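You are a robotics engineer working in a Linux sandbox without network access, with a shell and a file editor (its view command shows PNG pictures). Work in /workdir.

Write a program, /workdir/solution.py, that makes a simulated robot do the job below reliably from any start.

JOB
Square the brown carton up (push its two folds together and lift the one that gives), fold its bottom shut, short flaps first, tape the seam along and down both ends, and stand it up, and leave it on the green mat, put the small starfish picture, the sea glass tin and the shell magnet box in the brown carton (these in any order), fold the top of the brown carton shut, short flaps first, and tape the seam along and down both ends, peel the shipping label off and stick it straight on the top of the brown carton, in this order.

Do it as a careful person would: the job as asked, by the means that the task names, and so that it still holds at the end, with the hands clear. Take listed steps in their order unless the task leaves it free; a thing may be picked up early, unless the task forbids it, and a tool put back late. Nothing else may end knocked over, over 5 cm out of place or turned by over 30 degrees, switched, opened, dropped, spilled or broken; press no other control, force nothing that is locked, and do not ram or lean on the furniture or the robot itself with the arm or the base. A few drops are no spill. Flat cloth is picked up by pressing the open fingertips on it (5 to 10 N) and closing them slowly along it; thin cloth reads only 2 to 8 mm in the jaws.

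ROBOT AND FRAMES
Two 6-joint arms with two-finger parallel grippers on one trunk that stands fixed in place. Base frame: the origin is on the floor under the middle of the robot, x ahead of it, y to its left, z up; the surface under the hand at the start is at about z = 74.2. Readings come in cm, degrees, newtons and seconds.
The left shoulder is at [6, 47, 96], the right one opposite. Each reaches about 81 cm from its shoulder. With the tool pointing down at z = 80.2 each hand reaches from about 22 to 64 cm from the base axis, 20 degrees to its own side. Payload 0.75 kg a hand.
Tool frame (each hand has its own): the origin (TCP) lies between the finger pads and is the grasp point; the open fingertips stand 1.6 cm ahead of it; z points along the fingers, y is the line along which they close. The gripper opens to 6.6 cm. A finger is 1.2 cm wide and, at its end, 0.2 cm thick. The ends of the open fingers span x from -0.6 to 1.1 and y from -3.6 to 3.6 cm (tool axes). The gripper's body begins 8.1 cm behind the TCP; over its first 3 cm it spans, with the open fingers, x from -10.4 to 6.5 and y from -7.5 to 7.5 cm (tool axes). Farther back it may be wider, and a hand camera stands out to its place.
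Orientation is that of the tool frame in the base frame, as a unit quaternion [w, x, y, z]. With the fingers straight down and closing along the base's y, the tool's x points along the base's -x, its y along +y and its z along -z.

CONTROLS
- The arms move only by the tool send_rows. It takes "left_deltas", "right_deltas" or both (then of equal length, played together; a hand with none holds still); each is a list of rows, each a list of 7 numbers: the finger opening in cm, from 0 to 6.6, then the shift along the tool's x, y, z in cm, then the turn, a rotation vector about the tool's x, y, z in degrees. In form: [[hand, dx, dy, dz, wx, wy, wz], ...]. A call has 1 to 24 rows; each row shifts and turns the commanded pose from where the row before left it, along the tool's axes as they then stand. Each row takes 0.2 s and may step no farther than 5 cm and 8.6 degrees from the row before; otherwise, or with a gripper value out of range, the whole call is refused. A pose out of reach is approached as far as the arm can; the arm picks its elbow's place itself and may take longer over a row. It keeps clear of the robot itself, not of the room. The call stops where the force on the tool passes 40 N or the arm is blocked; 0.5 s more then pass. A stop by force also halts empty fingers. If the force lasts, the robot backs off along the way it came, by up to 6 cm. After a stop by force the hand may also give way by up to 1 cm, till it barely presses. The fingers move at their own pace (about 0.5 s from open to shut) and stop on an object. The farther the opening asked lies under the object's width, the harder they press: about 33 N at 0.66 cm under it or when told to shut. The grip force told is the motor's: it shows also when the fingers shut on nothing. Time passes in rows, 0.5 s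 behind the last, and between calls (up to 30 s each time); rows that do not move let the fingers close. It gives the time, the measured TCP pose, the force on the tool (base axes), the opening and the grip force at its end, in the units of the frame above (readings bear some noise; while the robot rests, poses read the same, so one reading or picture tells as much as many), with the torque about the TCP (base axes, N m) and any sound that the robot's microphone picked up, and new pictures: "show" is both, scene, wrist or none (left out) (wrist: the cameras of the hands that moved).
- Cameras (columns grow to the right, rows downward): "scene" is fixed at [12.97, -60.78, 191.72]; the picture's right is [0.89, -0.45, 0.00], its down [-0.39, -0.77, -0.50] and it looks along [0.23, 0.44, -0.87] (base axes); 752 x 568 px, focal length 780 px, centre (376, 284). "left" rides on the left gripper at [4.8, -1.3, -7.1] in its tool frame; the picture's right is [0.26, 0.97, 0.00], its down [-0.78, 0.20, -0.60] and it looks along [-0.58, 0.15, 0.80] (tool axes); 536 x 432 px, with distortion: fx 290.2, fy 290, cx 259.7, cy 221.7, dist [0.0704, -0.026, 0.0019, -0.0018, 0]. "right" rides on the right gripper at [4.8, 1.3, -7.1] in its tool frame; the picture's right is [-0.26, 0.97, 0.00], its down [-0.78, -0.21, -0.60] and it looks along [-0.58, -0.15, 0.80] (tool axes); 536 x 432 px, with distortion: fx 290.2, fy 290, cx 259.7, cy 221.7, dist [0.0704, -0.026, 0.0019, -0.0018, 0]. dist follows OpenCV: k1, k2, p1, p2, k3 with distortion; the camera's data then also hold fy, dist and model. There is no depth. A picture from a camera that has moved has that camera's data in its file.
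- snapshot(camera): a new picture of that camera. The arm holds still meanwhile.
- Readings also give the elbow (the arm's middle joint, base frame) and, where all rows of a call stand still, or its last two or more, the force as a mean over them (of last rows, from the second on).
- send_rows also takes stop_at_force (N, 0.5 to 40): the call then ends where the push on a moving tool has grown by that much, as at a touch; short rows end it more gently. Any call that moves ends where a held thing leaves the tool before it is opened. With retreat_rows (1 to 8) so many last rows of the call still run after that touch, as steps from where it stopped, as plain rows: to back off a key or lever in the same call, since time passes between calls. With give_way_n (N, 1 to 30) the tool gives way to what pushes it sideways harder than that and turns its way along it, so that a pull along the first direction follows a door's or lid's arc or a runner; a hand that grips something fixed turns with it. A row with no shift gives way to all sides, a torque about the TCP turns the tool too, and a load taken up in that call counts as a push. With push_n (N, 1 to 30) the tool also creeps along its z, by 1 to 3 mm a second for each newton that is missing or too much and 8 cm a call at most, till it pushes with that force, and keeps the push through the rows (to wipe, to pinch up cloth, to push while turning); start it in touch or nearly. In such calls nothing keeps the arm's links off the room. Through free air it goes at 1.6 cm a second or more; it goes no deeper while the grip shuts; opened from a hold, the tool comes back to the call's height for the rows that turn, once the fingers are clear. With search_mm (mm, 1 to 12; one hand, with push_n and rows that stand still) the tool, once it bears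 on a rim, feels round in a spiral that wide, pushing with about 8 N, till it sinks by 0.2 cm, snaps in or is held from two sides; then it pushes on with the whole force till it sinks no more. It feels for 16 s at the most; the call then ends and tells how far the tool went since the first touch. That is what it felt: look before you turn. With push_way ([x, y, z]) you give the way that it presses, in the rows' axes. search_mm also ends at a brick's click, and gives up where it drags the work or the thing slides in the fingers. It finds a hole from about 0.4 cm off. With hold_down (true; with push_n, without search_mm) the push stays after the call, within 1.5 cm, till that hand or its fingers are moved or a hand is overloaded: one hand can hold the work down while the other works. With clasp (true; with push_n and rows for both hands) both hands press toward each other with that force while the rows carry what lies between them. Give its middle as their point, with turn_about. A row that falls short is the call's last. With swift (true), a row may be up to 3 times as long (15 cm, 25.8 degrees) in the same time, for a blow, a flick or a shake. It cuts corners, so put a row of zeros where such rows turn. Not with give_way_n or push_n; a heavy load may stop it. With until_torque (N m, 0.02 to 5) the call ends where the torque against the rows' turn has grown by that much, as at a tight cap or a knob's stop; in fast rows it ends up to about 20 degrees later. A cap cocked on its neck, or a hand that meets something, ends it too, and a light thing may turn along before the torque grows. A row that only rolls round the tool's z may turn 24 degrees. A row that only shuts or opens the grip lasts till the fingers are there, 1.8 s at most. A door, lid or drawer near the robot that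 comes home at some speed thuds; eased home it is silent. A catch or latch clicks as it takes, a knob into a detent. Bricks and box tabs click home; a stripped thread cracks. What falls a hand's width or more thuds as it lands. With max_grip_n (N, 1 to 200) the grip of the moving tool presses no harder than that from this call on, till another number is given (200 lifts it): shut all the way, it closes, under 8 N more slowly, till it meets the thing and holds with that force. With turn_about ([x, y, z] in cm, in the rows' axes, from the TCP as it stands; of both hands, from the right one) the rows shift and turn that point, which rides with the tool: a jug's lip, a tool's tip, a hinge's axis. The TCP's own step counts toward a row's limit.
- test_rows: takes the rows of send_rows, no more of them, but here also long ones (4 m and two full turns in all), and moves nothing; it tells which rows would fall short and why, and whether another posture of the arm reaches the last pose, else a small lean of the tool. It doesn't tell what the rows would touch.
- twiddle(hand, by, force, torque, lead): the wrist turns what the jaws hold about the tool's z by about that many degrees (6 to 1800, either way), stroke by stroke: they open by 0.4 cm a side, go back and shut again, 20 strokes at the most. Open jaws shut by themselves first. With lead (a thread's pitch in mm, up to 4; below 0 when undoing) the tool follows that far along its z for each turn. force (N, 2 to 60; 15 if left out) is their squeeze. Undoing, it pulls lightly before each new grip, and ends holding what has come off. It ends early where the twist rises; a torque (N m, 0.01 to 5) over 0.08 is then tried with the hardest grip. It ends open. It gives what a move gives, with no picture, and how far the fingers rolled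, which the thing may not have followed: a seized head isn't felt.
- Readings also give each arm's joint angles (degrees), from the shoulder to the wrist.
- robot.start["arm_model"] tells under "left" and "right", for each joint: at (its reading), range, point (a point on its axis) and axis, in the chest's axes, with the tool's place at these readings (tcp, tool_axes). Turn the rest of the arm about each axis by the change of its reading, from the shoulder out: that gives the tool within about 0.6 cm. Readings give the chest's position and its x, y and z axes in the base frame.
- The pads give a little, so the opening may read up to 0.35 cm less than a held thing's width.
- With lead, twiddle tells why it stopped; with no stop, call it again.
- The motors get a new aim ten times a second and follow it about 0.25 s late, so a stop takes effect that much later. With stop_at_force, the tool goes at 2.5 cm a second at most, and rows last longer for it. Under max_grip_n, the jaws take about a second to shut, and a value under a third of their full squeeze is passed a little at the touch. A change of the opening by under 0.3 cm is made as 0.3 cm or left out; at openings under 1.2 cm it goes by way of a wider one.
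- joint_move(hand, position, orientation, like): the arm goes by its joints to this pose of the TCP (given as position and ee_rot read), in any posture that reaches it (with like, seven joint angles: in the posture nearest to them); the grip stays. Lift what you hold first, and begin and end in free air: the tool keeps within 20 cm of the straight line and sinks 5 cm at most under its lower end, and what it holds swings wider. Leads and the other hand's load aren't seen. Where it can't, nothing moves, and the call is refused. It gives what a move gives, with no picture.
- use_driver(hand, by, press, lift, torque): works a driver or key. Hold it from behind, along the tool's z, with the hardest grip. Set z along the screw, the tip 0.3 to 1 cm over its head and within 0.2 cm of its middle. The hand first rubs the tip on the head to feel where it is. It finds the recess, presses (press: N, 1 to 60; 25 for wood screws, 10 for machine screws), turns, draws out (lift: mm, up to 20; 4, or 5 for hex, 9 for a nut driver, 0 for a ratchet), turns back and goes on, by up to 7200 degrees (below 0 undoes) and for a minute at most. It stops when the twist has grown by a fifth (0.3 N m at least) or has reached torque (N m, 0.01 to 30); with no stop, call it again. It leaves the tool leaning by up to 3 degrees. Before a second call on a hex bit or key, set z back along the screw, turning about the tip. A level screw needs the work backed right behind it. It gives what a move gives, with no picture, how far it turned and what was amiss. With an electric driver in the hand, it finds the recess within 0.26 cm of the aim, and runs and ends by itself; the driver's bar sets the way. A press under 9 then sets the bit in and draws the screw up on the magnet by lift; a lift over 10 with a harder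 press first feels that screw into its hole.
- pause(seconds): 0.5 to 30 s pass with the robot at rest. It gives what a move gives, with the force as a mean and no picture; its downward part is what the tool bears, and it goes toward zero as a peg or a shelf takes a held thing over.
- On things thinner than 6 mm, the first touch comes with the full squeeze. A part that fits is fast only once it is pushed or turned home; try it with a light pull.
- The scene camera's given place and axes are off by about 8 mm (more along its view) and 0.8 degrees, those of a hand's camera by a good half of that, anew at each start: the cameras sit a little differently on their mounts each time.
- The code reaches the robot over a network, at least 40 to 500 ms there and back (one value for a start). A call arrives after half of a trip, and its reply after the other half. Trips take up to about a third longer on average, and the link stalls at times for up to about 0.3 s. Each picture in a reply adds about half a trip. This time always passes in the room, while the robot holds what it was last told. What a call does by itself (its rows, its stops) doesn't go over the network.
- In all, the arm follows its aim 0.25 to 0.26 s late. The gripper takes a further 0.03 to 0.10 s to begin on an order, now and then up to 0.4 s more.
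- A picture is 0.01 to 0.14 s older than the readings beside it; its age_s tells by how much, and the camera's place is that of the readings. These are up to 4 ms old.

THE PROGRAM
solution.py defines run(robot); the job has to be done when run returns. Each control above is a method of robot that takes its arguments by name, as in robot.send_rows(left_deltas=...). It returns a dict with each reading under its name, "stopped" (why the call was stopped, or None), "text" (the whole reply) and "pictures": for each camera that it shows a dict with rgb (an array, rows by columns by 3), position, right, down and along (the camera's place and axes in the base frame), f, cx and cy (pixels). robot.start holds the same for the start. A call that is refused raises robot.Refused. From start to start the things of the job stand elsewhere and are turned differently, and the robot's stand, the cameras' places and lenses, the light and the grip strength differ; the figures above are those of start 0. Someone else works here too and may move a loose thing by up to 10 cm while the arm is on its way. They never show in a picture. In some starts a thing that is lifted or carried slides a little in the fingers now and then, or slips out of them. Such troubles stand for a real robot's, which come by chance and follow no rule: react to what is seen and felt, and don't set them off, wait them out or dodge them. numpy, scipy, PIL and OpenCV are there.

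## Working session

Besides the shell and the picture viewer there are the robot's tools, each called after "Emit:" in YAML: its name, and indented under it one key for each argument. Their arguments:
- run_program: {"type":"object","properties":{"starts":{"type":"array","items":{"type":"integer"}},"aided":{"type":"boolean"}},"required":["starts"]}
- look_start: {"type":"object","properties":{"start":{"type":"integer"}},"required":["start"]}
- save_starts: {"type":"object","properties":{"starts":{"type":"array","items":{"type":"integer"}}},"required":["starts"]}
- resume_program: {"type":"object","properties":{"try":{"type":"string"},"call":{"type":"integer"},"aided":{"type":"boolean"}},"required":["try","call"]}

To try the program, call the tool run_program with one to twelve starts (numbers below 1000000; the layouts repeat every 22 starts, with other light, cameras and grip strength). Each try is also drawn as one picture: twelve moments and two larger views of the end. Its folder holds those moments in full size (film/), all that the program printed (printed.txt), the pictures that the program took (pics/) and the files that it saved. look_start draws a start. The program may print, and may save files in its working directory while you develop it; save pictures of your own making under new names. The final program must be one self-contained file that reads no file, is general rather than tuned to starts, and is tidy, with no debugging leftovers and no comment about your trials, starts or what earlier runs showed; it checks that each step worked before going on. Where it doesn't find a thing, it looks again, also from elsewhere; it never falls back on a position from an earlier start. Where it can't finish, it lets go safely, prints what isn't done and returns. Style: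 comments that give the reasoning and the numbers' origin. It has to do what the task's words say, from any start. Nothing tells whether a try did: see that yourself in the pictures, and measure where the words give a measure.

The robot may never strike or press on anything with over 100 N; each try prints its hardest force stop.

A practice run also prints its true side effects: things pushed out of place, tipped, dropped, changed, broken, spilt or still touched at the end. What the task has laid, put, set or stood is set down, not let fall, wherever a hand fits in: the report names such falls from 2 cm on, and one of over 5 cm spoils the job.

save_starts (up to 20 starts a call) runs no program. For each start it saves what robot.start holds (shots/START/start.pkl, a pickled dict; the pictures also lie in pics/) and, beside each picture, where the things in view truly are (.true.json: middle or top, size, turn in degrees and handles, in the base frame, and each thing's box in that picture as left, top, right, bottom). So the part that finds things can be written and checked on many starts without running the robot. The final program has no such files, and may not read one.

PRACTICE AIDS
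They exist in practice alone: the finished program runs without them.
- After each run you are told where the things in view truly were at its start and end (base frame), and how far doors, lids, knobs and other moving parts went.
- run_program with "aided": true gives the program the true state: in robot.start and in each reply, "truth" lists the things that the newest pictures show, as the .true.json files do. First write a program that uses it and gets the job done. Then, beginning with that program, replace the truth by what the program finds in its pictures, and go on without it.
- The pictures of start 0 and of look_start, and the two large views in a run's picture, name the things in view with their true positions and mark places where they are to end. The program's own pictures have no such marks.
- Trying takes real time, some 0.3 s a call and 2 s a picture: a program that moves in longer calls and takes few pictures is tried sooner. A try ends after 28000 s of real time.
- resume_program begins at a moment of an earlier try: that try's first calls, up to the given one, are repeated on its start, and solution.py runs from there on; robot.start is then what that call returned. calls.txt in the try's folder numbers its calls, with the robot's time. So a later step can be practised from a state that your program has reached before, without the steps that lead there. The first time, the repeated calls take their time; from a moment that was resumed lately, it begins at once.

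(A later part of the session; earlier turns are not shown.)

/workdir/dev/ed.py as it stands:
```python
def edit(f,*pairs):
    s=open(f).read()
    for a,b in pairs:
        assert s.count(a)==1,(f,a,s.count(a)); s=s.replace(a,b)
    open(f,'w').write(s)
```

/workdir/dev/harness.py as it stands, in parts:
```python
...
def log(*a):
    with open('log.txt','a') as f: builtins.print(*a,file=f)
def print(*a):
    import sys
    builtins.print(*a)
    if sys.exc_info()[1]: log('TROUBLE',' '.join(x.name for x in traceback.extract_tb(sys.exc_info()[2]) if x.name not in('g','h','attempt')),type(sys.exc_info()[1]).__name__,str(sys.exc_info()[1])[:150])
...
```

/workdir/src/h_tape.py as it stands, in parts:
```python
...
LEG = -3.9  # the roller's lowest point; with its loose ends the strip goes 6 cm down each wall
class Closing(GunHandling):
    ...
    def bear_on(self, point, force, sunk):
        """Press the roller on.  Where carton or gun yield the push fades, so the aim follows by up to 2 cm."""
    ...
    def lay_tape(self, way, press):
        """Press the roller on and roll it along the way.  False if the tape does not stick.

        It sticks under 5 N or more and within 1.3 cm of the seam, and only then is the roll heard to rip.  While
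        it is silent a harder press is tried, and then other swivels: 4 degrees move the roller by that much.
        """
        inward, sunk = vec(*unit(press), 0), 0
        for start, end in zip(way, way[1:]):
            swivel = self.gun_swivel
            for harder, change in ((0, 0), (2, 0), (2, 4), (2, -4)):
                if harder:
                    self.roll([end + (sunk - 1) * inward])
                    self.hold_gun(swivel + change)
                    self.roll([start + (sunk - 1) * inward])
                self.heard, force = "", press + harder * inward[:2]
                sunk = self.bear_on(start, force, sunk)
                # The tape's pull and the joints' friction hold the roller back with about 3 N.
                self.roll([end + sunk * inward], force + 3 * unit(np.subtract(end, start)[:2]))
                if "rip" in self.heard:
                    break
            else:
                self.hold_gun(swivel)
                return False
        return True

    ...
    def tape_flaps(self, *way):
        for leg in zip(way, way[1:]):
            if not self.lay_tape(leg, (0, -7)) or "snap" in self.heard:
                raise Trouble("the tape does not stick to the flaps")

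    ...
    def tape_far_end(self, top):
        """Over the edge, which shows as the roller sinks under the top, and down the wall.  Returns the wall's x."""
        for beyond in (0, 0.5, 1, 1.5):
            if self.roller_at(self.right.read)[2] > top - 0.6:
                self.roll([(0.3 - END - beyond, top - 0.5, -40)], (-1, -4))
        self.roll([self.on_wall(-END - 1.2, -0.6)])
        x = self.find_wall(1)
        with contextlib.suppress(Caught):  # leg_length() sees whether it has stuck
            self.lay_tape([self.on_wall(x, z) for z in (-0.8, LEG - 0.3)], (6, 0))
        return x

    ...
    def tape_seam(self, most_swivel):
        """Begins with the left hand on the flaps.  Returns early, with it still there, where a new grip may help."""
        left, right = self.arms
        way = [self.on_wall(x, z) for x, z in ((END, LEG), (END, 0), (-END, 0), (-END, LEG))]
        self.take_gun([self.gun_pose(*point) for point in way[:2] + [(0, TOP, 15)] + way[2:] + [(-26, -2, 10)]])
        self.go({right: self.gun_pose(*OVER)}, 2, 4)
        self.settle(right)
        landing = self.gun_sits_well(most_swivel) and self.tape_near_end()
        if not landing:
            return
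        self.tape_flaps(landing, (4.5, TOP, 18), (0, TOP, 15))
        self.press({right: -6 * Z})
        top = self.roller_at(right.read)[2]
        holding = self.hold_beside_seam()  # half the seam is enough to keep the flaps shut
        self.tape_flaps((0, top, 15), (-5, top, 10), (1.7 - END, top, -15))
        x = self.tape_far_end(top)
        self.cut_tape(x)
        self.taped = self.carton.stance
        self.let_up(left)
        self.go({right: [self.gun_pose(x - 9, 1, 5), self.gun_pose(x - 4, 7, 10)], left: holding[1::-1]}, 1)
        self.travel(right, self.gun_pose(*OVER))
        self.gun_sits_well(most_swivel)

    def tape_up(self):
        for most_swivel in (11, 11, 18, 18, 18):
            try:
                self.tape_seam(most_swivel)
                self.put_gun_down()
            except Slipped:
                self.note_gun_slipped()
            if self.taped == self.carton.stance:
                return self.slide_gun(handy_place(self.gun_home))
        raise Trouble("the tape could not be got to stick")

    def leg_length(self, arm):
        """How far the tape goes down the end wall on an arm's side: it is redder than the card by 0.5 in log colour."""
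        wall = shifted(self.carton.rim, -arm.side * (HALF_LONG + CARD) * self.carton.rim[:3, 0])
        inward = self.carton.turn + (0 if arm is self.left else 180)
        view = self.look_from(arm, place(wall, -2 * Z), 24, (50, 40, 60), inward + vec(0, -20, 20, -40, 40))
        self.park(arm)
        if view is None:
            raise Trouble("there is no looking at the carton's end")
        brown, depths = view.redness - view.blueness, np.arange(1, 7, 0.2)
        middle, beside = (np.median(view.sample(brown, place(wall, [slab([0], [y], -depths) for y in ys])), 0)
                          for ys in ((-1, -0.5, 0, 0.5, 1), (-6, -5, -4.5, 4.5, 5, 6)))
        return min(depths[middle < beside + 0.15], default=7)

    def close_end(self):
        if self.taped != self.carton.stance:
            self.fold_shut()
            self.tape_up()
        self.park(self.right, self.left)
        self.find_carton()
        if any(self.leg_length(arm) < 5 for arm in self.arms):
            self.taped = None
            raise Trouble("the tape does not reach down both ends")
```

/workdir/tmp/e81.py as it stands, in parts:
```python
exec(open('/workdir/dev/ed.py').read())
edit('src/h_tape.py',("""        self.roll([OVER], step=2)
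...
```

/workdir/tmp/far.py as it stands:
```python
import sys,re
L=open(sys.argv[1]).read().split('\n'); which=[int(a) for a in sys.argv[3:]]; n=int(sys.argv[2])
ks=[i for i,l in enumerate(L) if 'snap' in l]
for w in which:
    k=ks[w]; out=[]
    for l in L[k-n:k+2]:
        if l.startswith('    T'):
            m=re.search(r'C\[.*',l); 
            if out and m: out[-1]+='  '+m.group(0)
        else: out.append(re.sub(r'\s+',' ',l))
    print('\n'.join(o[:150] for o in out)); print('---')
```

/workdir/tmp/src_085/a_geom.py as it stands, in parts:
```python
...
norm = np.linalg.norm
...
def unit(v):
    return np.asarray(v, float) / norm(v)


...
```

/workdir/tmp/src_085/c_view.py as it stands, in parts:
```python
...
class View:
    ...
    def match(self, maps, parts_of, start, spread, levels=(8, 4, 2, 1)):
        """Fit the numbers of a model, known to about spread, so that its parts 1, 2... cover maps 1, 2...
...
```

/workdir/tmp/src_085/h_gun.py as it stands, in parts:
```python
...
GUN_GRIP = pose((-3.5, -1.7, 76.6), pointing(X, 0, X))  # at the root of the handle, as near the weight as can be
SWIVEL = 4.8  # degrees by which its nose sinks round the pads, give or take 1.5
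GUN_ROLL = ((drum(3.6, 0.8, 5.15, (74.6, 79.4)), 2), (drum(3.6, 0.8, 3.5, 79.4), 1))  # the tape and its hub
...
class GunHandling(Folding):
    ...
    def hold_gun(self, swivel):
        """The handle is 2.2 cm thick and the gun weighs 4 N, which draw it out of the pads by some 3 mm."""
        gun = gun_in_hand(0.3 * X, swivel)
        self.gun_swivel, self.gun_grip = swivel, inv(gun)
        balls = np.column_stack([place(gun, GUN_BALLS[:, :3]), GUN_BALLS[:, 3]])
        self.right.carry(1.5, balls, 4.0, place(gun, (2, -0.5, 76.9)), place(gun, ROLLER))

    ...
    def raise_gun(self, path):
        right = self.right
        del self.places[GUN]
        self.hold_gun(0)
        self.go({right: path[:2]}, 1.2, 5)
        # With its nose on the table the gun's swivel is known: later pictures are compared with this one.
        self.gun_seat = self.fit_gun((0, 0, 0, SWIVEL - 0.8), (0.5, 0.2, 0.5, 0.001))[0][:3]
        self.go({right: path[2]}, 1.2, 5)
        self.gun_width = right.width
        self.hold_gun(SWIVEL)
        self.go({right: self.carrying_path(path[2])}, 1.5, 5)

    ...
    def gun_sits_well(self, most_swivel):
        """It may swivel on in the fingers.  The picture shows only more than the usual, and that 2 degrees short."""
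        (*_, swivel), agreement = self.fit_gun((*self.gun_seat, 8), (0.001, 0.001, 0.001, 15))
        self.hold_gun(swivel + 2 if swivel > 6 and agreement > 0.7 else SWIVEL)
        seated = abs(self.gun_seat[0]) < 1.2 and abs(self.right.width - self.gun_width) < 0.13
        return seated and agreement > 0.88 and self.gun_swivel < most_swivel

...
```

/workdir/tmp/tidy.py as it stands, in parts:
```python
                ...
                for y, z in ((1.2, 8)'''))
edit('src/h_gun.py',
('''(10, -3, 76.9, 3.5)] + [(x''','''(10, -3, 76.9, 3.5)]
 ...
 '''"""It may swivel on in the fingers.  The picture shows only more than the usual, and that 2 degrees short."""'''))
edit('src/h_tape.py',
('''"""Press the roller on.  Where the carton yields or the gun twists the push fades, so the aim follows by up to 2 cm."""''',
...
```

```bash
cd /workdir && ls runs | tail -30; cat dev/y1.py; cat tmp/ev.py; nproc
```

```text
083_start55
083_start69
084_start39
084_start45
084_start52
084_start58
084_start59
084_start60
084_start61
084_start62
084_start63
084_start69
084_start77
084_start79
085_start20
085_start21
085_start88
085_start89
085_start90
085_start91
085_start92
085_start93
085_start94
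085_start95
085_start96
085_start97
086_start20
086_start92
086_start93
086_start96
def which(robot):
    for n in range(20):
        s=pickle.load(open('/workdir/shots/%d/start.pkl'%n,'rb'))
        if norm(np.subtract(s['left_position']+s['right_position'],robot.start['left_position']+robot.start['right_position']))<0.3 and np.abs(s['pictures']['scene']['position']-np.array(robot.start['pictures']['scene']['position'])).max()<0.02: return n
def once(cls,name,g,count=1,when=lambda *a:True):
    f=getattr(cls,name); left=[count]
    def h(s,*a,**k):
        r=f(s,*a,**k)
        if left[0] and when(s,*a): left[0]-=1; log('INJECT after',name); g(s,*a)
        return r
    setattr(cls,name,h)
def drop(j,arm,w): j.set_grip(w,arm); j.set_grip(0,arm)
def fail(j,*a): raise Trouble('injected')
def run(robot):
    n=which(robot) if not CK else None
    j=begin(robot,Job,CK); j.exp=getattr(j,'exp',EXP.get(n,'')); log('start',n,j.exp)
    if 'G' in j.exp: once(Closing,'take_gun',lambda j:drop(j,j.right,3.2),1); once(Closing,'take_gun',lambda j:drop(j,j.right,2.6),1,lambda j:j.carton.stance=='on bottom')
    if 'I' in j.exp:
        for k in ITEMS: once(Loading,'pick_up',lambda j,k:drop(j,j.left,6),1,lambda j,a,k=k:a is k)
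    if 'J' in j.exp:
        f=Closing.crease; Closing.crease=lambda s,p,w,m:f(s,p,w,128 if m>140 and s.carton.stance=='on flaps' and max(s.carton.flaps[:2])<30 else m)
    if 'F' in j.exp:
        once(Closing,'pinch_and_bend',fail); once(Closing,'gun_sits_well',fail); once(Loading,'pick_up',fail)
        once(Mover,'feel',fail,1,lambda j,arm,way,r:j.carton.stance=='on bottom' and way@j.carton.rim[:3,0]>0)
    names='start survey square stand calib fold turn spread load fold2 peel lay smooth clear'.split()
    steps(j,[(n,f) for n,(_,f) in zip(names,j.steps())],UNTIL)
EXP={}
CK=None; UNTIL='peel'; INSPECT=False
import sys,re
L=open(sys.argv[1]).read().split('\n'); a,b=map(int,sys.argv[2:4]); out=[]; c=0; brief=len(sys.argv)>4
for l in L:
    m=re.match(r'(\d+) ',l)
    if m: c=int(m.group(1))
    if not a<=c<=b: continue
    if l.startswith('    T'):
        m=re.search(r'G\[.*',l)
        if out and m: out[-1]+='  '+m.group(0)
    elif not (brief and re.match(r'\d+ +[lr]\[',l)) and 'heard: rip' not in l: out.append(re.sub(r'\s+',' ',l))
print('\n'.join(o[:130] for o in out))
2
```

```bash
cd /workdir && grep -n "leg\|TROUBLE\|STOP" runs/086_*/log.txt | cut -c1-200; python3 tmp/far.py runs/086_start92/log.txt 130 1 | cut -c1-170 | head -90
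```

```text
runs/086_start20/log.txt:330:   leg left 4.8
runs/086_start20/log.txt:331:TROUBLE close_end Trouble the tape does not reach down both ends
runs/086_start20/log.txt:487:TROUBLE close_end _tape tape_up tape_seam tape_flaps Trouble the tape does not stick to the flaps
runs/086_start20/log.txt:618:671 STOP stopped in row 21 (right hand): the held thing left the tool; the commanded pose is now the measured one
runs/086_start20/log.txt:783:808 STOP stopped in row 22 (right hand): the held thing left the tool; the commanded pose is now the measured one
runs/086_start20/log.txt:807:   leg left 6.8
runs/086_start20/log.txt:808:   leg right 5.2
runs/086_start20/log.txt:1172:   leg left 7.0
runs/086_start20/log.txt:1173:   leg right 7.0
runs/086_start92/log.txt:331:   leg left 6.8
runs/086_start92/log.txt:332:   leg right 5.2
runs/086_start92/log.txt:549:723 STOP stopped in row 10 (right hand): the held thing left the tool; the commanded pose is now the measured one
runs/086_start92/log.txt:747:   leg left 7.0
runs/086_start92/log.txt:748:   leg right 7.0
runs/086_start93/log.txt:310:   leg left 2.4
runs/086_start93/log.txt:311:TROUBLE close_end Trouble the tape does not reach down both ends
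runs/086_start93/log.txt:498:   leg left 6.8
runs/086_start93/log.txt:499:   leg right 5.8
runs/086_start93/log.txt:844:   leg left 7.0
runs/086_start93/log.txt:845:   leg right 7.0
runs/086_start96/log.txt:286:   leg left 6.6
runs/086_start96/log.txt:287:   leg right 5.6
runs/086_start96/log.txt:646:   leg left 7.0
runs/086_start96/log.txt:647:   leg right 7.0
 carton [39.3 -8.6] turn -46.4 skew 90 [90 90 90 90] err [0.0 -0.2] turn -0.5 skew 1 agree 0.97 misfit 1755 cpu 0.4  C[44.6, -3.0, 79.2] y-46 t90 G[-0
762 r[ 49.9 -19.4 80.6] e[ 0.4 -0.1 0.5] F[-3 0 -2] g2.18  C[44.6, -3.0, 79.2] y-46 t90 G[-0.2 0.2 0.1] tw1,2
765 r[ 48.5 -19. 79.4] e[-0.5 -0.2 -0.7] F[ 2 1 -7] g2.18  C[44.6, -3.0, 79.2] y-46 t90 G[-0.2 0.2 0.1] tw0,2
766 r[ 48.2 -18.7 79.3] e[-0.5 -0.2 -0.8] F[ 3 0 -7] g2.18  C[44.6, -3.0, 79.2] y-46 t90 G[-0.1 0.2 0.0] tw1,2
767 r[ 48. -18.4 79.4] e[-0.5 -0.2 -0.7] F[ 3 0 -7] g2.18  C[44.6, -3.0, 79.2] y-46 t90 G[-0.2 0.2 0.1] tw1,2
768 r[ 47.8 -18.2 79.5] e[-0.4 -0.2 -0.6] F[ 4 0 -6] g2.18  C[44.6, -3.0, 79.2] y-46 t90 G[-0.2 0.3 0.1] tw1,2
769 r[ 47.5 -18.1 79.4] e[-0.4 -0.3 -0.6] F[ 4 0 -7] g2.18  C[44.6, -3.0, 79.2] y-46 t90 G[-0.2 0.2 0.1] tw1,2
770 r[ 47.3 -17.8 79.5] e[-0.5 -0.3 -0.6] F[ 3 0 -6] g2.18  C[44.6, -3.0, 79.2] y-46 t90 G[-0.2 0.2 0.1] tw0,2
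771 r[ 47.1 -17.7 79.5] e[-0.4 -0.4 -0.6] F[ 4 -1 -8] g2.18  C[44.6, -3.0, 79.2] y-46 t90 G[-0.2 0.3 0.1] tw1,2
772 r[ 47.1 -17.6 79.6] e[-0.1 -0.7 -0.4] F[ 4 -2 -8] g2.18  C[44.6, -3.0, 79.2] y-46 t90 G[-0.2 0.2 0.1] tw1,2
773 !! heard: rip
773 r[ 47.1 -17.6 79.7] e[-0.5 -0.3 -0.4] F[ 4 -5 -5] g2.19
774 !! heard: rip
774 r[ 47.1 -17.5 81.2] e[-0.5 -0.1 -0.2] F[ 4 -4 -8] g2.21  C[44.6, -3.0, 79.2] y-46 t90 G[-0.2 0.3 0.1] tw2,2
775 r[ 47. -17.5 81. ] e[-0.6 -0.2 -0.3] F[ 5 -4 -6] g2.21  C[44.6, -3.0, 79.2] y-46 t90 G[-0.3 0.3 0.1] tw2,2
776 r[ 47.1 -17.4 81.1] e[-0.3 -0.3 -0.3] F[ 6 -5 -7] g2.21  C[44.6, -3.0, 79.2] y-46 t90 G[-0.2 0.3 0.1] tw2,1
777 !! heard: rip
777 r[ 47.2 -17.3 83.6] e[-0.2 -0.2 -0.1] F[ 5 -5 -7] g2.21  C[44.6, -3.0, 79.2] y-46 t90 G[-0.2 0.4 0.1] tw3,1
778 r[ 46.8 -16.8 85.3] e[-0.7 0.4 0.5] F[ 0 -1 -7] g2.21  C[44.6, -3.0, 79.2] y-46 t90 G[-0.2 0.3 0.1] tw2,1
779 r[ 47.2 -17.4 87.3] e[-0.6 0.1 0.1] F[ 4 0 -6] g2.19
780 r[ 45.8 -16. 86.3] e[-0.4 -0.1 -0.4] F[ 4 0 -6] g2.18  C[44.6, -3.0, 79.2] y-46 t90 G[-0.2 0.2 0.1] tw2,0
781 r[ 45.8 -16. 86.5] e[-0.3 -0.2 -0.4] F[ 3 0 -6] g2.18  C[44.6, -3.0, 79.2] y-46 t90 G[-0.1 0.1 0.1] tw1,1
782 !! heard: rip
782 r[ 45.5 -15.9 85.3] e[-0.4 -0.3 -0.1] F[ 2 -1 6] g2.19  C[44.6, -3.0, 79.2] y-46 t90 G[0.0 0.1 0.1] tw-0,0
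783 !! heard: rip, rip
783 r[ 42.1 -11.9 85.2] e[-0.2 -0.1 -0.1] F[ 4 -2 3] g2.18  C[44.6, -3.0, 79.2] y-46 t90 G[-0.1 0.1 0.2] tw-0,1
784 r[ 42. -11.9 85.2] e[-0.3 -0.1 -0.2] F[3 1 3] g2.18  C[44.6, -3.0, 79.2] y-46 t90 G[-0.2 0.2 0.1] tw0,1
785 !! heard: rip, rip
785 r[38.4 -8.5 85.2] e[-0.9 0.1 -0.2] F[3 1 2] g2.18  C[44.5, -3.0, 79.2] y-46 t90 G[-0.1 0.1 0.2] tw-0,1
786 r[38.4 -8.5 85.2] e[-0.8 0. -0.2] F[1 2 3] g2.19  C[44.5, -3.0, 79.2] y-46 t90 G[-0.1 0.2 0.1] tw-0,0
787 l[34.5 -3.3 85.7] e[ 0.1 -0.2 0.5] F[ 0 -1 -2] g6.59  C[44.5, -3.0, 79.2] y-46 t90 G[-0.1 0.2 0.1] tw-1,1
788 l[31.6 -0.5 91.9] e[-0. -0.3 0.7] F[ 1 -3 -1] g6.59  C[44.5, -3.0, 79.2] y-46 t90 G[-0.1 0.2 0.1] tw-0,0
789 l[43.5 -5. 89.2] e[ 0.2 -0.2 1.2] F[-1 2 0] g1.22  C[44.5, -3.0, 79.2] y-46 t90 G[-0.1 0.2 0.2] tw-0,0
791 l[43. -4.9 84.6] e[-0.2 -0.1 0.3] F[0 2 6] g0.05  C[44.5, -3.0, 79.2] y-46 t90 G[-0.1 0.2 0.2] tw-0,0
792 l[43. -4.9 84.6] e[-0.2 -0.1 0.2] F[ 0 -1 18] g0.05  C[44.6, -3.0, 79.2] y-46 t90 G[-0.1 0.3 0.3] tw-1,1
793 !! heard: rip
 carton [39.3 -8.6] turn -46.5 skew 90 [90 90 90 90] err [0.0 -0.2] turn -0.6 skew 1 agree 0.97 misfit 1331 cpu 0.7
795 r[38.8 -8.9 85.1] e[-0.5 -0.2 -0.1] F[0 0 3] g2.19  C[44.6, -3.0, 79.2] y-46 t90 G[-0.1 0.1 0.1] tw-1,1
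796 !! heard: rip, rip
796 r[35.3 -5. 85.1] e[-0.5 -0.1 -0.1] F[ 1 -1 1] g2.19  C[44.6, -3.0, 79.2] y-46 t90 G[-0.2 0.1 0.1] tw-1,1
797 r[35.3 -5.1 85.1] e[-0.5 -0.1 -0. ] F[0 1 2] g2.19  C[44.6, -3.0, 79.2] y-46 t90 G[-0.1 0.1 0.1] tw-0,1
798 !! heard: rip, rip
798 r[33.3 -2.2 85.1] e[ 0.4 -0.2 0.3] F[ 1 -2 11] g2.18  C[44.5, -2.9, 79.2] y-46 t90 G[-0.1 0.1 0.2] tw0,3
799 !! heard: rip
799 r[32.2 -1.1 85.1] e[ 0.3 -0.3 -0.1] F[ 0 -3 10] g2.18  C[44.5, -2.9, 79.2] y-46 t90 G[-0.2 0.1 0.2] tw1,3
800 r[31.6 -0.6 84.9] e[ 0.7 -0.8 0.2] F[ 0 -2 6] g2.21  C[44.5, -2.9, 79.2] y-46 t90 G[-0.3 0.1 0.2] tw2,3
801 r[31.3 -0.4 84.7] e[ 0.8 -1. 0. ] F[ 0 -3 5] g2.22  C[44.5, -2.9, 79.2] y-46 t90 G[-0.3 0.2 0.1] tw3,2
802 r[31.1 -0.1 84.6] e[ 1. -1.1 -0.1] F[ 1 -4 6] g2.22  C[44.5, -2.9, 79.2] y-46 t90 G[-0.4 0.2 0.2] tw3,3
803 !! heard: rip
803 r[30. 0.4 83.4] e[ 0.1 -0.9 -1.3] F[ 0 -2 -1] g2.18  C[44.5, -2.9, 79.2] y-46 t90 G[-0.2 -0.0 0.2] tw1,3
804 r[30.1 0.3 82.7] e[ 0.3 -1.1 -0.6] F[ 2 -3 -2] g2.18  C[44.5, -3.0, 79.2] y-46 t90 G[-0.3 0.0 0.1] tw0,3
808 r[30.5 0.7 83.4] e[ 0.1 -0. 0.1] F[-1 4 -5] g2.18  C[44.5, -3.0, 79.2] y-46 t90 G[-0.3 0.0 0.1] tw1,2
809 r[30.5 0.7 83.5] e[-0.1 0.2 0.1] F[ 0 5 -7] g2.18  C[44.6, -3.0, 79.2] y-46 t90 G[-0.3 0.0 0.2] tw1,2
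810 r[30.5 0.6 83.5] e[-0.4 0.4 0.1] F[-2 6 -6] g2.18  C[44.6, -3.0, 79.2] y-46 t90 G[-0.3 -0.0 0.2] tw0,2
811 r[30.6 0.6 83.5] e[ 0.1 -0.1 0.4] F[-4 1 -3] g2.19  C[44.6, -3.0, 79.2] y-46 t90 G[-0.3 -0.1 0.2] tw-0,2
812 r[30.9 1.2 82.7] e[0.5 0.5 2.9] F[-7 6 8] g2.19  C[44.6, -3.0, 79.2] y-46 t90 G[-0.3 -0.0 0.3] tw1,5
813 r[30.2 1.3 80.7] e[ 0.5 -0.1 1. ] F[-1 -3 -3] g2.19  C[44.6, -3.0, 79.2] y-46 t90 G[-0.3 0.0 0.2] tw1,4
 swivel 4.8
814 r[29.9 1.3 83.3] e[ 0.2 -0.1 0.1] F[ 0 0 -7] g2.18  C[44.6, -3.0, 79.2] y-46 t90 G[-0.4 0.1 0.2] tw1,4
815 r[30.8 0.6 83.7] e[ 0.3 -0.1 0.6] F[-5 8 -5] g2.19  C[44.6, -3.0, 79.2] y-46 t90 G[-0.3 -0.1 0.3] tw-0,4
816 r[30.8 0.6 83.8] e[0.1 0.1 0.6] F[-6 9 -6] g2.19  C[44.6, -3.0, 79.2] y-46 t90 G[-0.3 -0.1 0.2] tw-0,4
817 r[31. 0.8 83.1] e[0.4 0.3 3.3] F[-11 4 9] g2.21  C[44.6, -3.0, 79.2] y-46 t90 G[-0.4 -0.1 0.4] tw-1,6
818 r[30.3 1.4 80.7] e[0.4 0.2 0.9] F[ 0 -4 -3] g2.19  C[44.6, -3.0, 79.2] y-46 t90 G[-0.3 -0.0 0.3] tw0,5
 swivel 8.8
819 r[30.3 1.3 83.9] e[0.4 0.1 0.7] F[ 0 -3 -4] g2.19  C[44.6, -3.0, 79.2] y-46 t90 G[-0.5 -0.1 0.6] tw0,9
820 r[31. 0.4 83.5] e[ 0.4 -0.1 0.3] F[-4 8 -6] g2.22  C[44.6, -3.0, 79.2] y-46 t90 G[-0.4 -0.2 0.6] tw-1,9
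821 r[31.2 0.3 83.7] e[0.3 0. 0.5] F[-5 9 -5] g2.24  C[44.6, -3.0, 79.2] y-46 t90 G[-0.4 -0.2 0.6] tw-2,9
822 r[31.5 0.5 82.9] e[0.6 0.2 3.2] F[-10 5 10] g2.21  C[45.0, -3.2, 79.2] y-46 t90 G[-0.6 -0.1 0.6] tw-0,9
823 r[30.5 1. 80.6] e[0.3 0.1 0.8] F[ 1 -4 -3] g2.19  C[45.0, -3.2, 79.2] y-46 t90 G[-0.4 -0.0 0.5] tw0,8
 swivel 0.8
824 r[30.3 0.9 83.4] e[ 0.1 -0.1 0.2] F[ 0 4 -7] g2.19  C[45.0, -3.2, 79.2] y-46 t90 G[-0.2 -0.1 -0.0] tw0,-1
825 r[31.1 0.3 83.6] e[0.3 0. 0.4] F[-4 8 -6] g2.21  C[45.0, -3.2, 79.2] y-46 t90 G[-0.1 -0.2 -0.0] tw-1,-1
826 !! heard: rip
826 r[31.2 0.1 80.3] e[ 0.3 -0.1 0.5] F[-4 6 -1] g2.21  C[45.0, -3.2, 79.2] y-46 t90 G[-0.1 -0.1 -0.1] tw-2,-2
827 !! heard: snap, rip
827 r[29.8 1.4 79.8] e[ 0. -0.1 0.3] F[ 0 2 -6] g2.22
---
```

```bash
cd /workdir && cat > tmp/far2.py <<'E'
import sys,re,glob
for f in sorted(sum([glob.glob(f'/workdir/runs/{r}_start*/log.txt') for r in sys.argv[1:]],[])):
    L=[l for l in open(f).read().split('\n') if not l.startswith('    T')]
    for k,l in enumerate(L):
        if 'snap' in l:
            out=[];pend=''
            for m in L[k-16:k]:
                if 'heard' in m: pend='R'*m.count('rip')
                g=re.match(r'(\d+) +r\[(.*?)\] e\[(.*?)\] F\[(.*?)\]',m)
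                if g:
                    p=[float(x) for x in g.group(2).split()]; F=[float(x) for x in g.group(4).split()]
                    out.append('%.1f/%.0f%s'%(p[2],-F[0]*0.74+F[1]*0.67,pend)); pend=''
                if 'swivel' in m: out.append('|')
            print(f.split('/')[-2][-2:],' '.join(out[-10:]))
E
python3 tmp/far2.py 084 086; cat tmp/legs.py; python3 tmp/legs.py 084 | tail -30
```

```text
39 90.0/-3 90.3/4 90.2/3 90.2/4 90.2/6 90.2/8 90.5/3 87.2/6R 86.5/2 86.7/3
39 84.7/-2 83.5/-3R 82.7/-4 83.0/-4 82.9/4 83.1/4 83.0/6 83.0/7 83.2/3 79.9/6R
39 82.7/-4 83.0/-4 82.9/4 83.1/4 83.0/6 83.0/7 83.2/3 79.9/6R 79.2/3R 79.4/2
45 90.2/4 90.2/3 90.2/3 90.3/6 90.3/8 90.9/3 91.0/8 87.0/4R 86.3/2 86.4/2
45 80.4/2 79.6/-2 79.5/-2 79.5/-2 79.5/-2 79.5/-1 79.4/-3 79.3/-4 79.4/-4 79.4/-6
45 79.6/-2 79.5/-2 79.5/-2 79.5/-2 79.5/-1 79.4/-3 79.3/-4 79.4/-4 79.4/-6 79.4/-6RR
45 79.5/-2 79.5/-2 79.5/-1 79.4/-3 79.3/-4 79.4/-4 79.4/-6 79.4/-6RR 81.0/-4R 80.8/-3
45 79.5/-2 79.5/-1 79.4/-3 79.3/-4 79.4/-4 79.4/-6 79.4/-6RR 81.0/-4R 80.8/-3 80.8/-7R
45 82.9/-3 82.9/-3 82.8/3 82.7/5 82.8/3 82.9/6 82.8/7 83.3/2 83.4/6 79.6/4R
45 82.8/3 82.7/5 82.8/3 82.9/6 82.8/7 83.3/2 83.4/6 79.6/4R 78.9/2R 79.2/3
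52 90.2/-3 90.4/4 90.4/3 90.4/5 90.3/6 90.7/2 90.7/7 87.1/5R 86.3/3 86.3/3
52 79.3/-4 79.5/-3 79.5/-3 79.3/-3 79.3/-4 79.3/-5 79.5/-6R 81.1/-4 81.2/-3 80.8/-7
52 83.2/3 83.2/6 83.5/2 83.7/5 79.9/5 80.1/-2 | 82.8/1 83.1/6 83.4/8
52 83.5/2 83.7/5 79.9/5 80.1/-2 | 82.8/1 83.1/6 83.4/8 80.0/5RR 79.4/2
58 90.8/4 90.8/5 90.7/3 90.7/4 90.7/5 90.7/8 91.1/1 87.6/4R 87.0/3R 87.1/2
58 83.6/-3R 82.9/-3 83.0/-1 82.8/4 82.8/3 82.8/4 82.8/6 83.2/2 83.3/8 79.5/5R
58 83.0/-1 82.8/4 82.8/3 82.8/4 82.8/6 83.2/2 83.3/8 79.5/5R 78.8/3R 79.0/3
59 90.2/-3 90.4/-4 90.1/4 90.1/3 90.1/5 90.0/8 90.3/4 86.8/5R 86.4/3 86.4/2
59 83.5/-3R 82.7/-3 82.6/-3 83.1/3 83.2/5 83.2/4 83.2/7 83.7/1 83.8/8 83.7/10
59 83.1/3 83.2/5 83.2/4 83.2/7 83.7/1 83.8/8 83.7/10 79.9/6RR 79.4/2 79.5/2
60 90.3/-3 90.0/4 89.9/4 90.0/6 90.0/5 90.0/6 90.2/3 86.9/4R 86.2/2 86.3/2
60 85.0/-1 84.0/-1R 83.1/-3 83.1/-2 82.9/3 82.9/3 82.8/5 82.8/6 82.9/4 79.6/6R
60 83.1/-3 83.1/-2 82.9/3 82.9/3 82.8/5 82.8/6 82.9/4 79.6/6R 78.8/2R 79.0/2
61 89.9/-3 90.6/5 90.6/3 90.5/4 90.6/6 90.6/8 90.6/3R 87.6/6R 86.9/3 87.1/1
61 84.9/-3 83.8/-3R 82.8/-4 83.1/-3 82.6/3 82.4/4 82.3/3 82.4/5 82.3/5 82.5/4
61 83.1/-3 82.6/3 82.4/4 82.3/3 82.4/5 82.3/5 82.5/4 79.1/6RR 78.8/3 79.0/3
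62 90.3/-3 90.4/3 90.3/3 90.3/6 90.4/6 90.6/3 90.8/4 86.9/5R 86.5/3 86.4/1
62 85.2/-2RR 84.9/1R 83.8/-1R 83.0/-2 83.1/-2 82.9/3 82.9/3 82.9/5 82.9/6 83.2/2
62 83.0/-2 83.1/-2 82.9/3 82.9/3 82.9/5 82.9/6 83.2/2 79.5/5RR 79.0/3 79.1/1
63 89.8/-3 90.3/4 90.2/4 90.2/4 90.2/5 90.1/6 90.3/4 86.9/4R 86.4/3 86.6/2
63 83.6/-1R 83.0/-2 83.0/-3 82.7/3 82.7/3 82.8/4 82.7/6 83.0/1 83.1/6 79.6/5R
63 83.0/-3 82.7/3 82.7/3 82.8/4 82.7/6 83.0/1 83.1/6 79.6/5R 78.9/3R 79.0/2
69 90.3/-4 90.4/5 90.4/5 90.3/4 90.4/5 90.4/7 90.7/3 87.0/4RR 86.6/3 86.5/2
69 82.9/-3 82.9/-3 82.9/3 82.9/4 82.9/4 82.9/4 83.0/6 83.2/4 83.4/4 79.8/6R
69 82.9/3 82.9/4 82.9/4 82.9/4 83.0/6 83.2/4 83.4/4 79.8/6R 79.1/3R 79.4/3
77 91.0/12 90.9/10 90.9/13 90.8/10 90.9/11 90.9/11 90.8/11 90.9/13 90.9/11 95.7/0
77 90.0/-3 89.9/-3 90.6/3 90.5/4 90.5/5 90.5/5 90.6/4 87.1/4RR 86.6/3 86.9/3
77 85.4/-2RR 84.9/-1 83.8/-2R 82.6/-3 82.9/-3 83.0/4 82.9/4 83.0/5 83.0/4 79.7/6R
77 83.8/-2R 82.6/-3 82.9/-3 83.0/4 82.9/4 83.0/5 83.0/4 79.7/6R 79.3/2R 79.6/3
79 90.7/10 87.2/6 87.4/-3 | 90.3/3 90.4/7R 90.5/10 86.9/7R 86.6/3 86.6/0
79 | 82.9/-3 83.1/9 83.2/10 82.7/14 80.0/-1 | 82.7/3 83.0/10 79.6/8R
79 83.1/9 83.2/10 82.7/14 80.0/-1 | 82.7/3 83.0/10 79.6/8R 79.0/2R 79.2/1
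20 90.9/-2 90.3/-3R 90.4/-3 90.8/3 90.7/6 90.7/7 90.8/1 87.6/5R 87.1/2 87.2/0
20 92.5/-1 92.5/-2 92.4/-6 92.8/0 | 93.5/0 92.7/-2 92.6/-1 | 97.5/1
20 91.1/-1 90.3/-3R 90.3/-4 90.2/5 90.2/6 90.3/8 90.6/3 87.0/5R 86.4/3 86.4/3
20 80.5/2 79.8/-4 79.7/-3 79.6/-2 79.7/-2 79.7/-2 79.7/-3 79.7/-5 79.7/-6 79.6/-6R
20 84.6/1 83.3/-2 83.1/-4 82.7/6 82.7/6 82.6/7 82.8/4 79.4/7R 78.7/2 79.3/2
92 90.5/10 87.0/7 87.2/-3 | 90.2/3 90.2/9R 90.3/10 87.1/6R 86.5/2 86.6/-1
92 | 83.9/-2 83.5/8 83.7/10 82.9/11 80.6/-3 | 83.4/3 83.6/8 80.3/7R
92 83.5/8 83.7/10 82.9/11 80.6/-3 | 83.4/3 83.6/8 80.3/7R 79.8/1R 80.2/1
93 90.2/-3 90.4/-3 90.0/3 90.0/6 90.0/6 90.4/1 90.5/7 87.0/5R 86.1/3 86.3/3
93 91.1/-1 90.1/-3R 90.3/-3 90.4/5 90.4/6 90.4/8 90.4/3 87.1/6RR 86.6/3 86.7/3
93 85.3/-1RR 85.3/-1R 83.8/2 83.0/-2R 82.7/-3 82.8/3 82.8/6 82.9/8 83.1/3 79.7/6R
93 83.8/2 83.0/-2R 82.7/-3 82.8/3 82.8/6 82.9/8 83.1/3 79.7/6R 79.1/2R 79.3/1
96 90.1/3 90.2/4 90.1/6 90.1/7 90.4/3 90.6/8 86.9/5R 86.3/4 86.4/3 87.0/3
96 88.4/2 80.4/1 79.6/-2 79.5/-2 79.3/-4 79.4/-2 79.4/-2 79.4/-3 79.2/-3 79.3/-5
96 80.4/1 79.6/-2 79.5/-2 79.3/-4 79.4/-2 79.4/-2 79.4/-3 79.2/-3 79.3/-5 79.4/-7RR
96 85.1/-3 83.5/0R 82.7/-3 82.9/-3 82.9/2 82.9/4 83.0/5 82.9/6 83.1/2 79.7/3R
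96 82.7/-3 82.9/-3 82.9/2 82.9/4 83.0/5 82.9/6 83.1/2 79.7/3R 79.1/2R 79.3/3
exec(open('/workdir/dev/ck.py').read())
import re
import sys
def leg(view,carton,side):
    wall=shifted(carton.rim,-side*(HALF_LONG+CARD)*carton.rim[:3,0])
    zs=np.arange(-1,-9.3,-0.2)
    b=view.redness-view.blueness
    mid,bes=(np.median(view.sample(b,place(wall,slab([0],ys,zs)).reshape(len(ys),-1,3)),0) for ys in ((-1,-0.5,0,0.5,1),(-6,-5,-4.5,4.5,5,6)))
    d=mid-bes
    k=np.argmax(np.append(d<0.15,True))
    return (-zs[k] if k<len(zs) else 9.4), np.median(d[:max(k,1)]), d[:max(k-1,1)].min()
for d in sorted(glob.glob('/workdir/runs/%s_start*'%sys.argv[1])):
    L=looks(os.path.basename(d)); seq=''.join(l[1][0] for l in L); out=''
    for m in re.finditer('(?=slrs)',seq):
        k=m.start()
        if k<30: continue
        for i,side in ((k+1,1),(k+2,-1)):
            n,cam,make,st,tr=L[i]
            out+='  %s %.1f (%.2f %.2f)'%(cam[0],*leg(make(),st['carton'],side))
        out+=' |'
    print(os.path.basename(d),out)
084_start39   l 6.0 (0.81 0.50)  r 6.2 (0.64 0.44) |  l 9.4 (0.59 0.44)  r 9.4 (0.73 0.70) |
084_start45   l 6.2 (0.68 0.41)  r 6.0 (0.60 0.55) |  l 9.4 (0.55 0.42)  r 9.4 (0.71 0.66) |
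084_start52   l 6.0 (0.74 0.55)  r 6.2 (0.62 0.50) |  l 9.4 (0.60 0.54)  r 9.4 (0.70 0.61) |
084_start58   l 6.0 (0.72 0.59)  r 6.2 (0.58 0.45) |  l 9.4 (0.65 0.52)  r 9.4 (0.67 0.59) |
084_start59   l 6.0 (0.80 0.65)  r 6.2 (0.60 0.37) |  l 9.4 (0.53 0.48)  r 9.4 (0.71 0.67) |
084_start60   l 6.0 (0.79 0.57)  r 6.2 (0.62 0.46) |  l 9.4 (0.58 0.56)  r 9.4 (0.73 0.67) |
084_start61   l 6.0 (0.84 0.72)  r 6.0 (0.64 0.38) |  l 9.4 (0.58 0.44)  r 9.4 (0.74 0.70) |
084_start62   l 6.4 (0.77 0.50)  r 5.8 (0.55 0.44) |  l 9.4 (0.68 0.59)  r 9.4 (0.70 0.59) |
084_start63   l 6.2 (0.74 0.44)  r 6.2 (0.61 0.48) |  l 9.4 (0.66 0.53)  r 9.4 (0.74 0.60) |
084_start69   l 6.0 (0.71 0.54)  r 6.0 (0.62 0.52) |  l 9.4 (0.53 0.46)  r 9.4 (0.74 0.62) |
084_start77   l 6.0 (0.87 0.78)  r 6.2 (0.65 0.58) |  l 9.4 (0.55 0.51)  r 9.4 (0.74 0.69) |
084_start79   l 6.6 (0.69 0.48)  r 5.6 (0.55 0.41) |  l 9.4 (0.73 0.66)  r 9.4 (0.59 0.52) |
```

```bash
cd /workdir && cat > tmp/e87.py <<'E'
exec(open('/workdir/dev/ed.py').read())
edit('src/h_tape.py',
("""        It sticks under 5 N or more and within 1.3 cm of the seam, and only then is the roll heard to rip.  While
        it is silent a harder press is tried, and then other swivels: 4 degrees move the roller by that much.
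""","""        It sticks under 5 N or more and within 1.3 cm of the seam, and only then is the roll heard to rip, once in
        2.5 cm.  While it is silent a harder press is tried, then other swivels: 4 degrees move the roller by 1.2 cm.
"""),
("((0, 0), (2, 0), (2, 4), (2, -4))","((0, 0), (2, 0), (2, -4), (2, 4))"),
("""                sunk = self.bear_on(start, force, sunk)
""","""                sunk, along = self.bear_on(start, force, sunk), np.subtract(end, start)[:2]
                if norm(along) > 3:  # long enough to rip by itself
                    self.heard = self.heard.replace("rip", "")
"""),
("force + 3 * unit(np.subtract(end, start)[:2]))","force + 3 * unit(along))"),
("for z in (-0.8, LEG - 0.3)], (6, 0))","for z in (-0.8, LEG - 0.3)], (7.5, 0))"),
("""        self.tape_flaps((0, top, 15), (-5, top, 10),""","""        self.hold_gun(self.gun_swivel - 1)  # pressed on the flaps, it swivels back a little
        self.tape_flaps((0, top, 15), (-5, top, 10),"""),
("(11, 11, 18, 18, 18)","(8, 8, 15, 15, 15)"),
('''"""How far the tape goes down the end wall on an arm's side: it is redder than the card by 0.5 in log colour."""''',
 '''"""How far the tape goes down the end wall on an arm's side: in log colour it is 0.5 redder than card."""'''),
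("self.leg_length(arm) < 5","self.leg_length(arm) < 4.5"))
edit('src/h_gun.py',
("SWIVEL = 4.8  #","SWIVEL = 3.8  #"),
("(0, 0, 0, SWIVEL - 0.8)","(0, 0, 0, SWIVEL + 0.2)"),
("The picture shows only more than the usual, and that 2 degrees short.","The picture shows only more than the usual, and that 1 degree over."),
("swivel + 2 if swivel > 6","swivel - 1 if swivel > 6"))
E
python3 tmp/e87.py; grep -n "SWIVEL" src/*.py; awk 'length>120' src/*.py; cat dev/dr.sh; sed -n 1,20p src/a_geom.py
```

```text
src/h_gun.py:6:SWIVEL = 3.8  # degrees by which its nose sinks round the pads, give or take 1.5
src/h_gun.py:32:    gun_swivel, gun_grip = SWIVEL, GUN_GRIP  # how far its nose is taken to have sunk, and the tool's pose on it
src/h_gun.py:118:        self.gun_seat = self.fit_gun((0, 0, 0, SWIVEL + 0.2), (0.5, 0.2, 0.5, 0.001))[0][:3]
src/h_gun.py:121:        self.hold_gun(SWIVEL)
src/h_gun.py:166:        self.hold_gun(swivel - 1 if swivel > 6 and agreement > 0.7 else SWIVEL)
#!/bin/bash
# dry run from the very start on two cores, leaving solution.py as it was
cd /workdir; sed "s/^CK=.*/CK=None; UNTIL=${U:-None}; INSPECT=False/" dev/y1.py > /tmp/y.py; cat src/[a-y]_*.py dev/harness.py /tmp/y.py > tmp/solution.py
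export M=${M:-8} C=${C:-1} OMP_NUM_THREADS=1 OPENBLAS_NUM_THREADS=1
echo "$@" | xargs -n1 -P2 timeout 280 python3 dev/dry.py
import contextlib
import functools

import cv2
import numpy as np
from scipy.spatial.transform import Rotation

# ----------------------------------------------------------------------------
# Geometry.  Lengths are in cm, angles in degrees, poses are 4 x 4 matrices.
# ----------------------------------------------------------------------------
X, Y, Z = np.eye(3)
SIGNS = np.array([(a, b, c) for a in (-1, 1) for b in (-1, 1) for c in (-1, 1)])
inv = np.linalg.inv
norm = np.linalg.norm


class Trouble(Exception):
    """A step did not work."""
```

```bash
cd /workdir && sed -i 's/(0, 0, 0, SWIVEL + 0.2)/(0, 0, 0, SWIVEL)/' src/h_gun.py && (D=2 C=-3 timeout 250 dev/dr.sh 1 8 2>&1 | tail -8 | cut -c1-200); cat src/[a-z]_*.py > solution.py && cp solution.py tmp/final_087.py && rm -rf tmp/src_087 && cp -r src tmp/src_087 && python3 -c "import ast;ast.parse(open('solution.py').read())" && grep -c "open(" solution.py
```

```text
Trouble on the way to fold: only length-1 arrays can be converted to Python scalars.
Trouble on the way to fold: only length-1 arrays can be converted to Python scalars.
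Trouble on the way to fold: only length-1 arrays can be converted to Python scalars.
1 11s cpu == tape call 92 t 227 tw 5 4 5 2 2 6 
     TROUBLE close_end <genexpr> <lambda> TypeError only length-1 arrays can be converted to Python scalars
     TROUBLE close_end <genexpr> <lambda> TypeError only length-1 arrays can be converted to Python scalars
     TROUBLE close_end <genexpr> <lambda> TypeError only length-1 arrays can be converted to Python scalars
     GAVE UP fold
0
```

```bash
cd /workdir && grep -n "leg" dev/harness.py dev/dry.py | cut -c1-250
```

```text
dev/harness.py:141:after(Closing,'leg_length',lambda j,r,t,arm: log('   leg',arm.name,'%.1f'%r))
```

```bash
cd /workdir && cat dev/dry.py; sed -n 125,175p dev/harness.py | cut -c1-240
```

```text
# dry run of solution.py: perception replaced by expectations. usage: dry.py start [start...]
import runpy,pickle,sys,os,json,glob,time,numpy as np
os.makedirs('/tmp/dry'+sys.argv[1],exist_ok=True); os.chdir('/tmp/dry'+sys.argv[1])
S=runpy.run_path('/workdir/tmp/solution.py'); g=S['run'].__globals__; globals().update({k:v for k,v in g.items() if not k.startswith('__')})
def go(n):
    open('log.txt','w'); T={}
    for f in glob.glob(f'/workdir/shots/{n}/pics/*.true.json'): T.update({t['name']:t for t in json.load(open(f))['things']})
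    class Fake:
        Refused=KeyError
        def __init__(s): s.start=pickle.load(open(f'/workdir/shots/{n}/start.pkl','rb')); s.start['truth']=[]; s.rows=0; s.ck()
        def ck(s):
            if 'CKP' in os.environ:
                c=pickle.load(open(glob.glob('/workdir/runs/%s*/ck_%s.pkl'%tuple(os.environ['CKP'].split(',')))[0],'rb')); s.start['time_s']=c[1]
                for a in('left','right'): s.start[a+'_joint angles']=np.insert(c[4][a]['motors'],2,0)
        def __getattr__(s,name):
            def f(**k):
                o=dict(s.start); o['text']=''; o['truth']=[]; o['stopped']=None; j=J[0]
                s.rows+=len(k.get('left_deltas',k.get('right_deltas',[]))); o['time_s']=s.rows*0.2+j.robot.n*0.8
                for a in j.arms:
                    M=a.aim; x,y,z,w=Rotation.from_matrix(M[:3,:3]).as_quat()
                    o[a.name+'_position']=M[:3,3]; o[a.name+'_ee_rot']=[w,x,y,z]; o[a.name+'_joint angles']=np.insert(a.q-a.zero,2,0); o[a.name+'_gripper_width']=max(a.grip,W.get(a.name,0.3))
                return o
            return f
    J=[]; W={}
    def begin_(*a,**k): J.append(begin(*a,**k)); return J[0]
    g['begin']=begin_
    def find_mat(s):
        t=T['brown carton inside']; c=vec(*t['top'])+rot(Z,t['yaw'])@vec(7.5,4.24,0); s.carton=Carton('lying',c[0],c[1],t['yaw'],2); s.mat=level_pose(*T['green mat']['top'][:2],0); s.park(*s.arms)
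    np.random.seed(n+100*int(os.environ.get('SEED',0)))
    def calib(s,w):
        for a in s.arms:
            if w==5: e=np.random.normal(size=16)*ARM_DOUBT*float(os.environ.get('J',1)); a.adjust(e); a.q=a.q+e[:6]
            s.park(s.other(a))
            if 'v' in os.environ.get('DRY',''):
                for q,_ in zip(s.grid_views(a),range(3)): s.travel(a,q)
        s.park(*s.arms)
    def find_carton(s,guess=None,*a,**k):
        s.carton=guess or s.carton
        st=[f.name for f in __import__('traceback').extract_stack()]
        if not any(n in st for n in('reach_for_carton','tape_seam','fold_shut')) or 'fold_long_flaps' in st and not getattr(s.carton,'j',0):
            if 'fold_long_flaps' in st and s.jit: return 0
            s.jit='fold_long_flaps' in st
            d=np.random.uniform(-1,1,4)*(1,1,3.5,0)*float(os.environ.get('J',1)); s.carton=s.carton.changed(d); return 2*s.jit
        return 0
    Sight.jit=False
    def spot(s,view,kind,*a):
        t=T.get(TRUE.get(kind.name,kind.name)) or ((lambda p:{'centre':p[:2],'yaw':p[2]})(json.load(open('/workdir/dev/guns.json'))[str(n)]) if kind is GUN else {'centre':[30,45],'yaw':0})
        view.score=1; W['left']={TIN:5.3,MAGNETS:4.9,PICTURE:5.1}.get(kind,0.3) if s.carton.stance=='on bottom' else 0.3; W['right']=2.1 if kind is GUN else 0.3
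        return level_pose(*t['centre'][:2],t['yaw']+90*(kind is LABEL)),1
    class V:
        score=1
        def search(s,kind,*a): return spot(J[0],s,kind)[0][:3,3],1
    Sight.bare_mat=lambda s,v:0
    Sight.find_mat=find_mat; Sight.calibrate=calib; Sight.find_carton=find_carton; Sight.spot=spot; Sight.look=lambda s,a=None:V()
    for f in glob.glob('/workdir/dev/dry_*.py'): exec(open(f).read(),{**globals(),**locals()})
    least={}; TW=[]
    def play(s,tracks,*a,**k):
        import traceback
        st=[f.name for f in traceback.extract_stack() if f.filename.endswith('solution.py') and f.name not in('g','h','run','steps','<lambda>','attempt','_tape','close_end')]
        if 'travel' in st and s.right in tracks and s.right.weight:
            R=s.right.frames(np.array(tracks[s.right]))[-1][1]; tw=np.abs(np.cross(s.right.balance,R[:,2])[:,1]*4).max(); TW.append(round(tw))
        if 'travel' not in st:
            st=st[1:] if st[0]=='tape_up' else st
            for arm,Q in tracks.items():
                Q=np.array(Q); m=min((Q-arm.zero-LOW).min(),(HIGH-Q+arm.zero).min(),min(5*arm.ik(arm.fk(q))[1] for q in Q)); w=arm.weight; arm.weight=0; c=arm.clearance(Q,s.things(),fingers=False).min(); arm.weight=w; kk=('.'.join(x[:12] for x in st[:int(os.environ.get('D',1))]),arm.name[0]); least[kk]=np.minimum(least.get(kk,(99,99,99)),(m,c,np.abs(Q[:,4]).min()))
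                if m<float(os.environ.get('V',-9)): mm=np.minimum(Q-arm.zero-LOW,HIGH-Q+arm.zero).min(1); print('   ',n,s.carton.stance,'.'.join(st),arm.name,'%.0f'%m,np.round(Q[mm.argmin()]),np.round(s.carton.turn))
        return PLAY(s,tracks,*a,**k)
    Mover.play=play; t0=time.time()
    S['run'](Fake()); L=open('log.txt').read()
    print(n,'%.0fs cpu'%(time.time()-t0),[l for l in L.split('\n') if l.startswith('==')][-1],'tw',*TW,' '.join('%s.%s:%.0f/%.1f/s%.0f'%(*k,*v) for k,v in least.items() if v[0]<float(os.environ.get('M',6)) or v[1]<float(os.environ.get('C',1)) or v[2]<10))
    for l in L.split('\n'):
        if l.startswith(('TROUBLE','GAVE')): builtins.print('    ',l[:200])
    if 'File "' in L: print(L[L.index('  File "'):][-700:])
PLAY=Mover.play
for n in sys.argv[1:]: go(int(n))
after(Sight,'spot',_spot)
def _look(j,v,t,arm=None):
    with open('looks.pkl','ab') as f: pickle.dump((j.robot.n,arm.name if arm else 'scene',v.pose,np.packbits(v.clear>0),flat({k:x for k,x in j.__dict__.items() if k in('mat','carton','places','held')}),[(a.read,a.width,a.q_read) for a in j.
after(Sight,'look',_look)
def _gun(j,r,t,*a):
    log('   in hand',r[0],'agree %.2f'%r[1]); j.robot.rd=j.right.read; j.robot.last=None; j.robot.line()
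after(Closing,'fit_gun',_gun)
after(Closing,'hold_gun',lambda j,r,t,s: log('   swivel %.1f'%s))
def _bare(v,f,g=label_shows):
    r=g(v,f); log('   label shows',r); return r
label_shows=_bare
after(Sight,'is_still_there',lambda j,r,t,arm,kind: log('   still there',kind.name,r))
def _search(v,r,t,kind,*a):
    if kind.name=='label': log('   label on top',r[0],'%.2f'%r[1])
after(View,'search',_search)
after(Loading,'floor_covered',lambda j,r,t: log('   covered %.0f'%r))
after(Closing,'leg_length',lambda j,r,t,arm: log('   leg',arm.name,'%.1f'%r))
after(Job,'back_off',lambda j,r,t: log('   backed off',j.robot.n))
def _tape(s,f=Closing.tape_up): log('== tape%s call'%('2'*(s.carton.stance=='on bottom')),s.robot.n,'t %.0f'%s.reply['time_s']); return f(s)
Closing.tape_up=_tape
def steps(j,todo,until=None):
    names=[n for n,_ in todo]
    try:
        for n,f in todo[names.index(j.at) if j.at else 0:]:
            ckpt(j,n)
            if n==until: break
            if not j.attempt(n,f): log('GAVE UP',n); break
        else: ckpt(j,'end')
    except Exception: log(''.join(traceback.format_exc().splitlines(True)[-7:]))
```

```bash
cd /workdir && grep -n "end_is_bare\|lay_tape\|gun_sits\|fit_gun" dev/dry_*.py | cut -c1-250
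```

```text
dev/dry_a.py:6:Closing.fit_gun=lambda s,*a:(vec(0,0,0,float(os.environ.get('SW',np.random.uniform(1,11)))),1)
```

```bash
cd /workdir && echo "Closing.leg_length=lambda s,arm:6" >> dev/dry_a.py && (D=2 C=-3 timeout 250 dev/dr.sh 1 8 2>&1 | tail -8 | cut -c1-260)
```

```text
8 26s cpu == end call 504 t 1133 tw 5 5 5 3 6 1 2 square_up.go.l:2/2.2/s69 square_up.press.l:5/3.9/s69 fold_shut.fold_short_f.l:8/11.5/s47 turn_over.go.l:8/1.0/s47 turn_over.press.l:8/2.2/s68
1 27s cpu == end call 468 t 1074 tw 5 4 5 2 2 6 1 2 turn_over.go.r:6/1.5/s57 turn_over.press.r:6/2.2/s75
```

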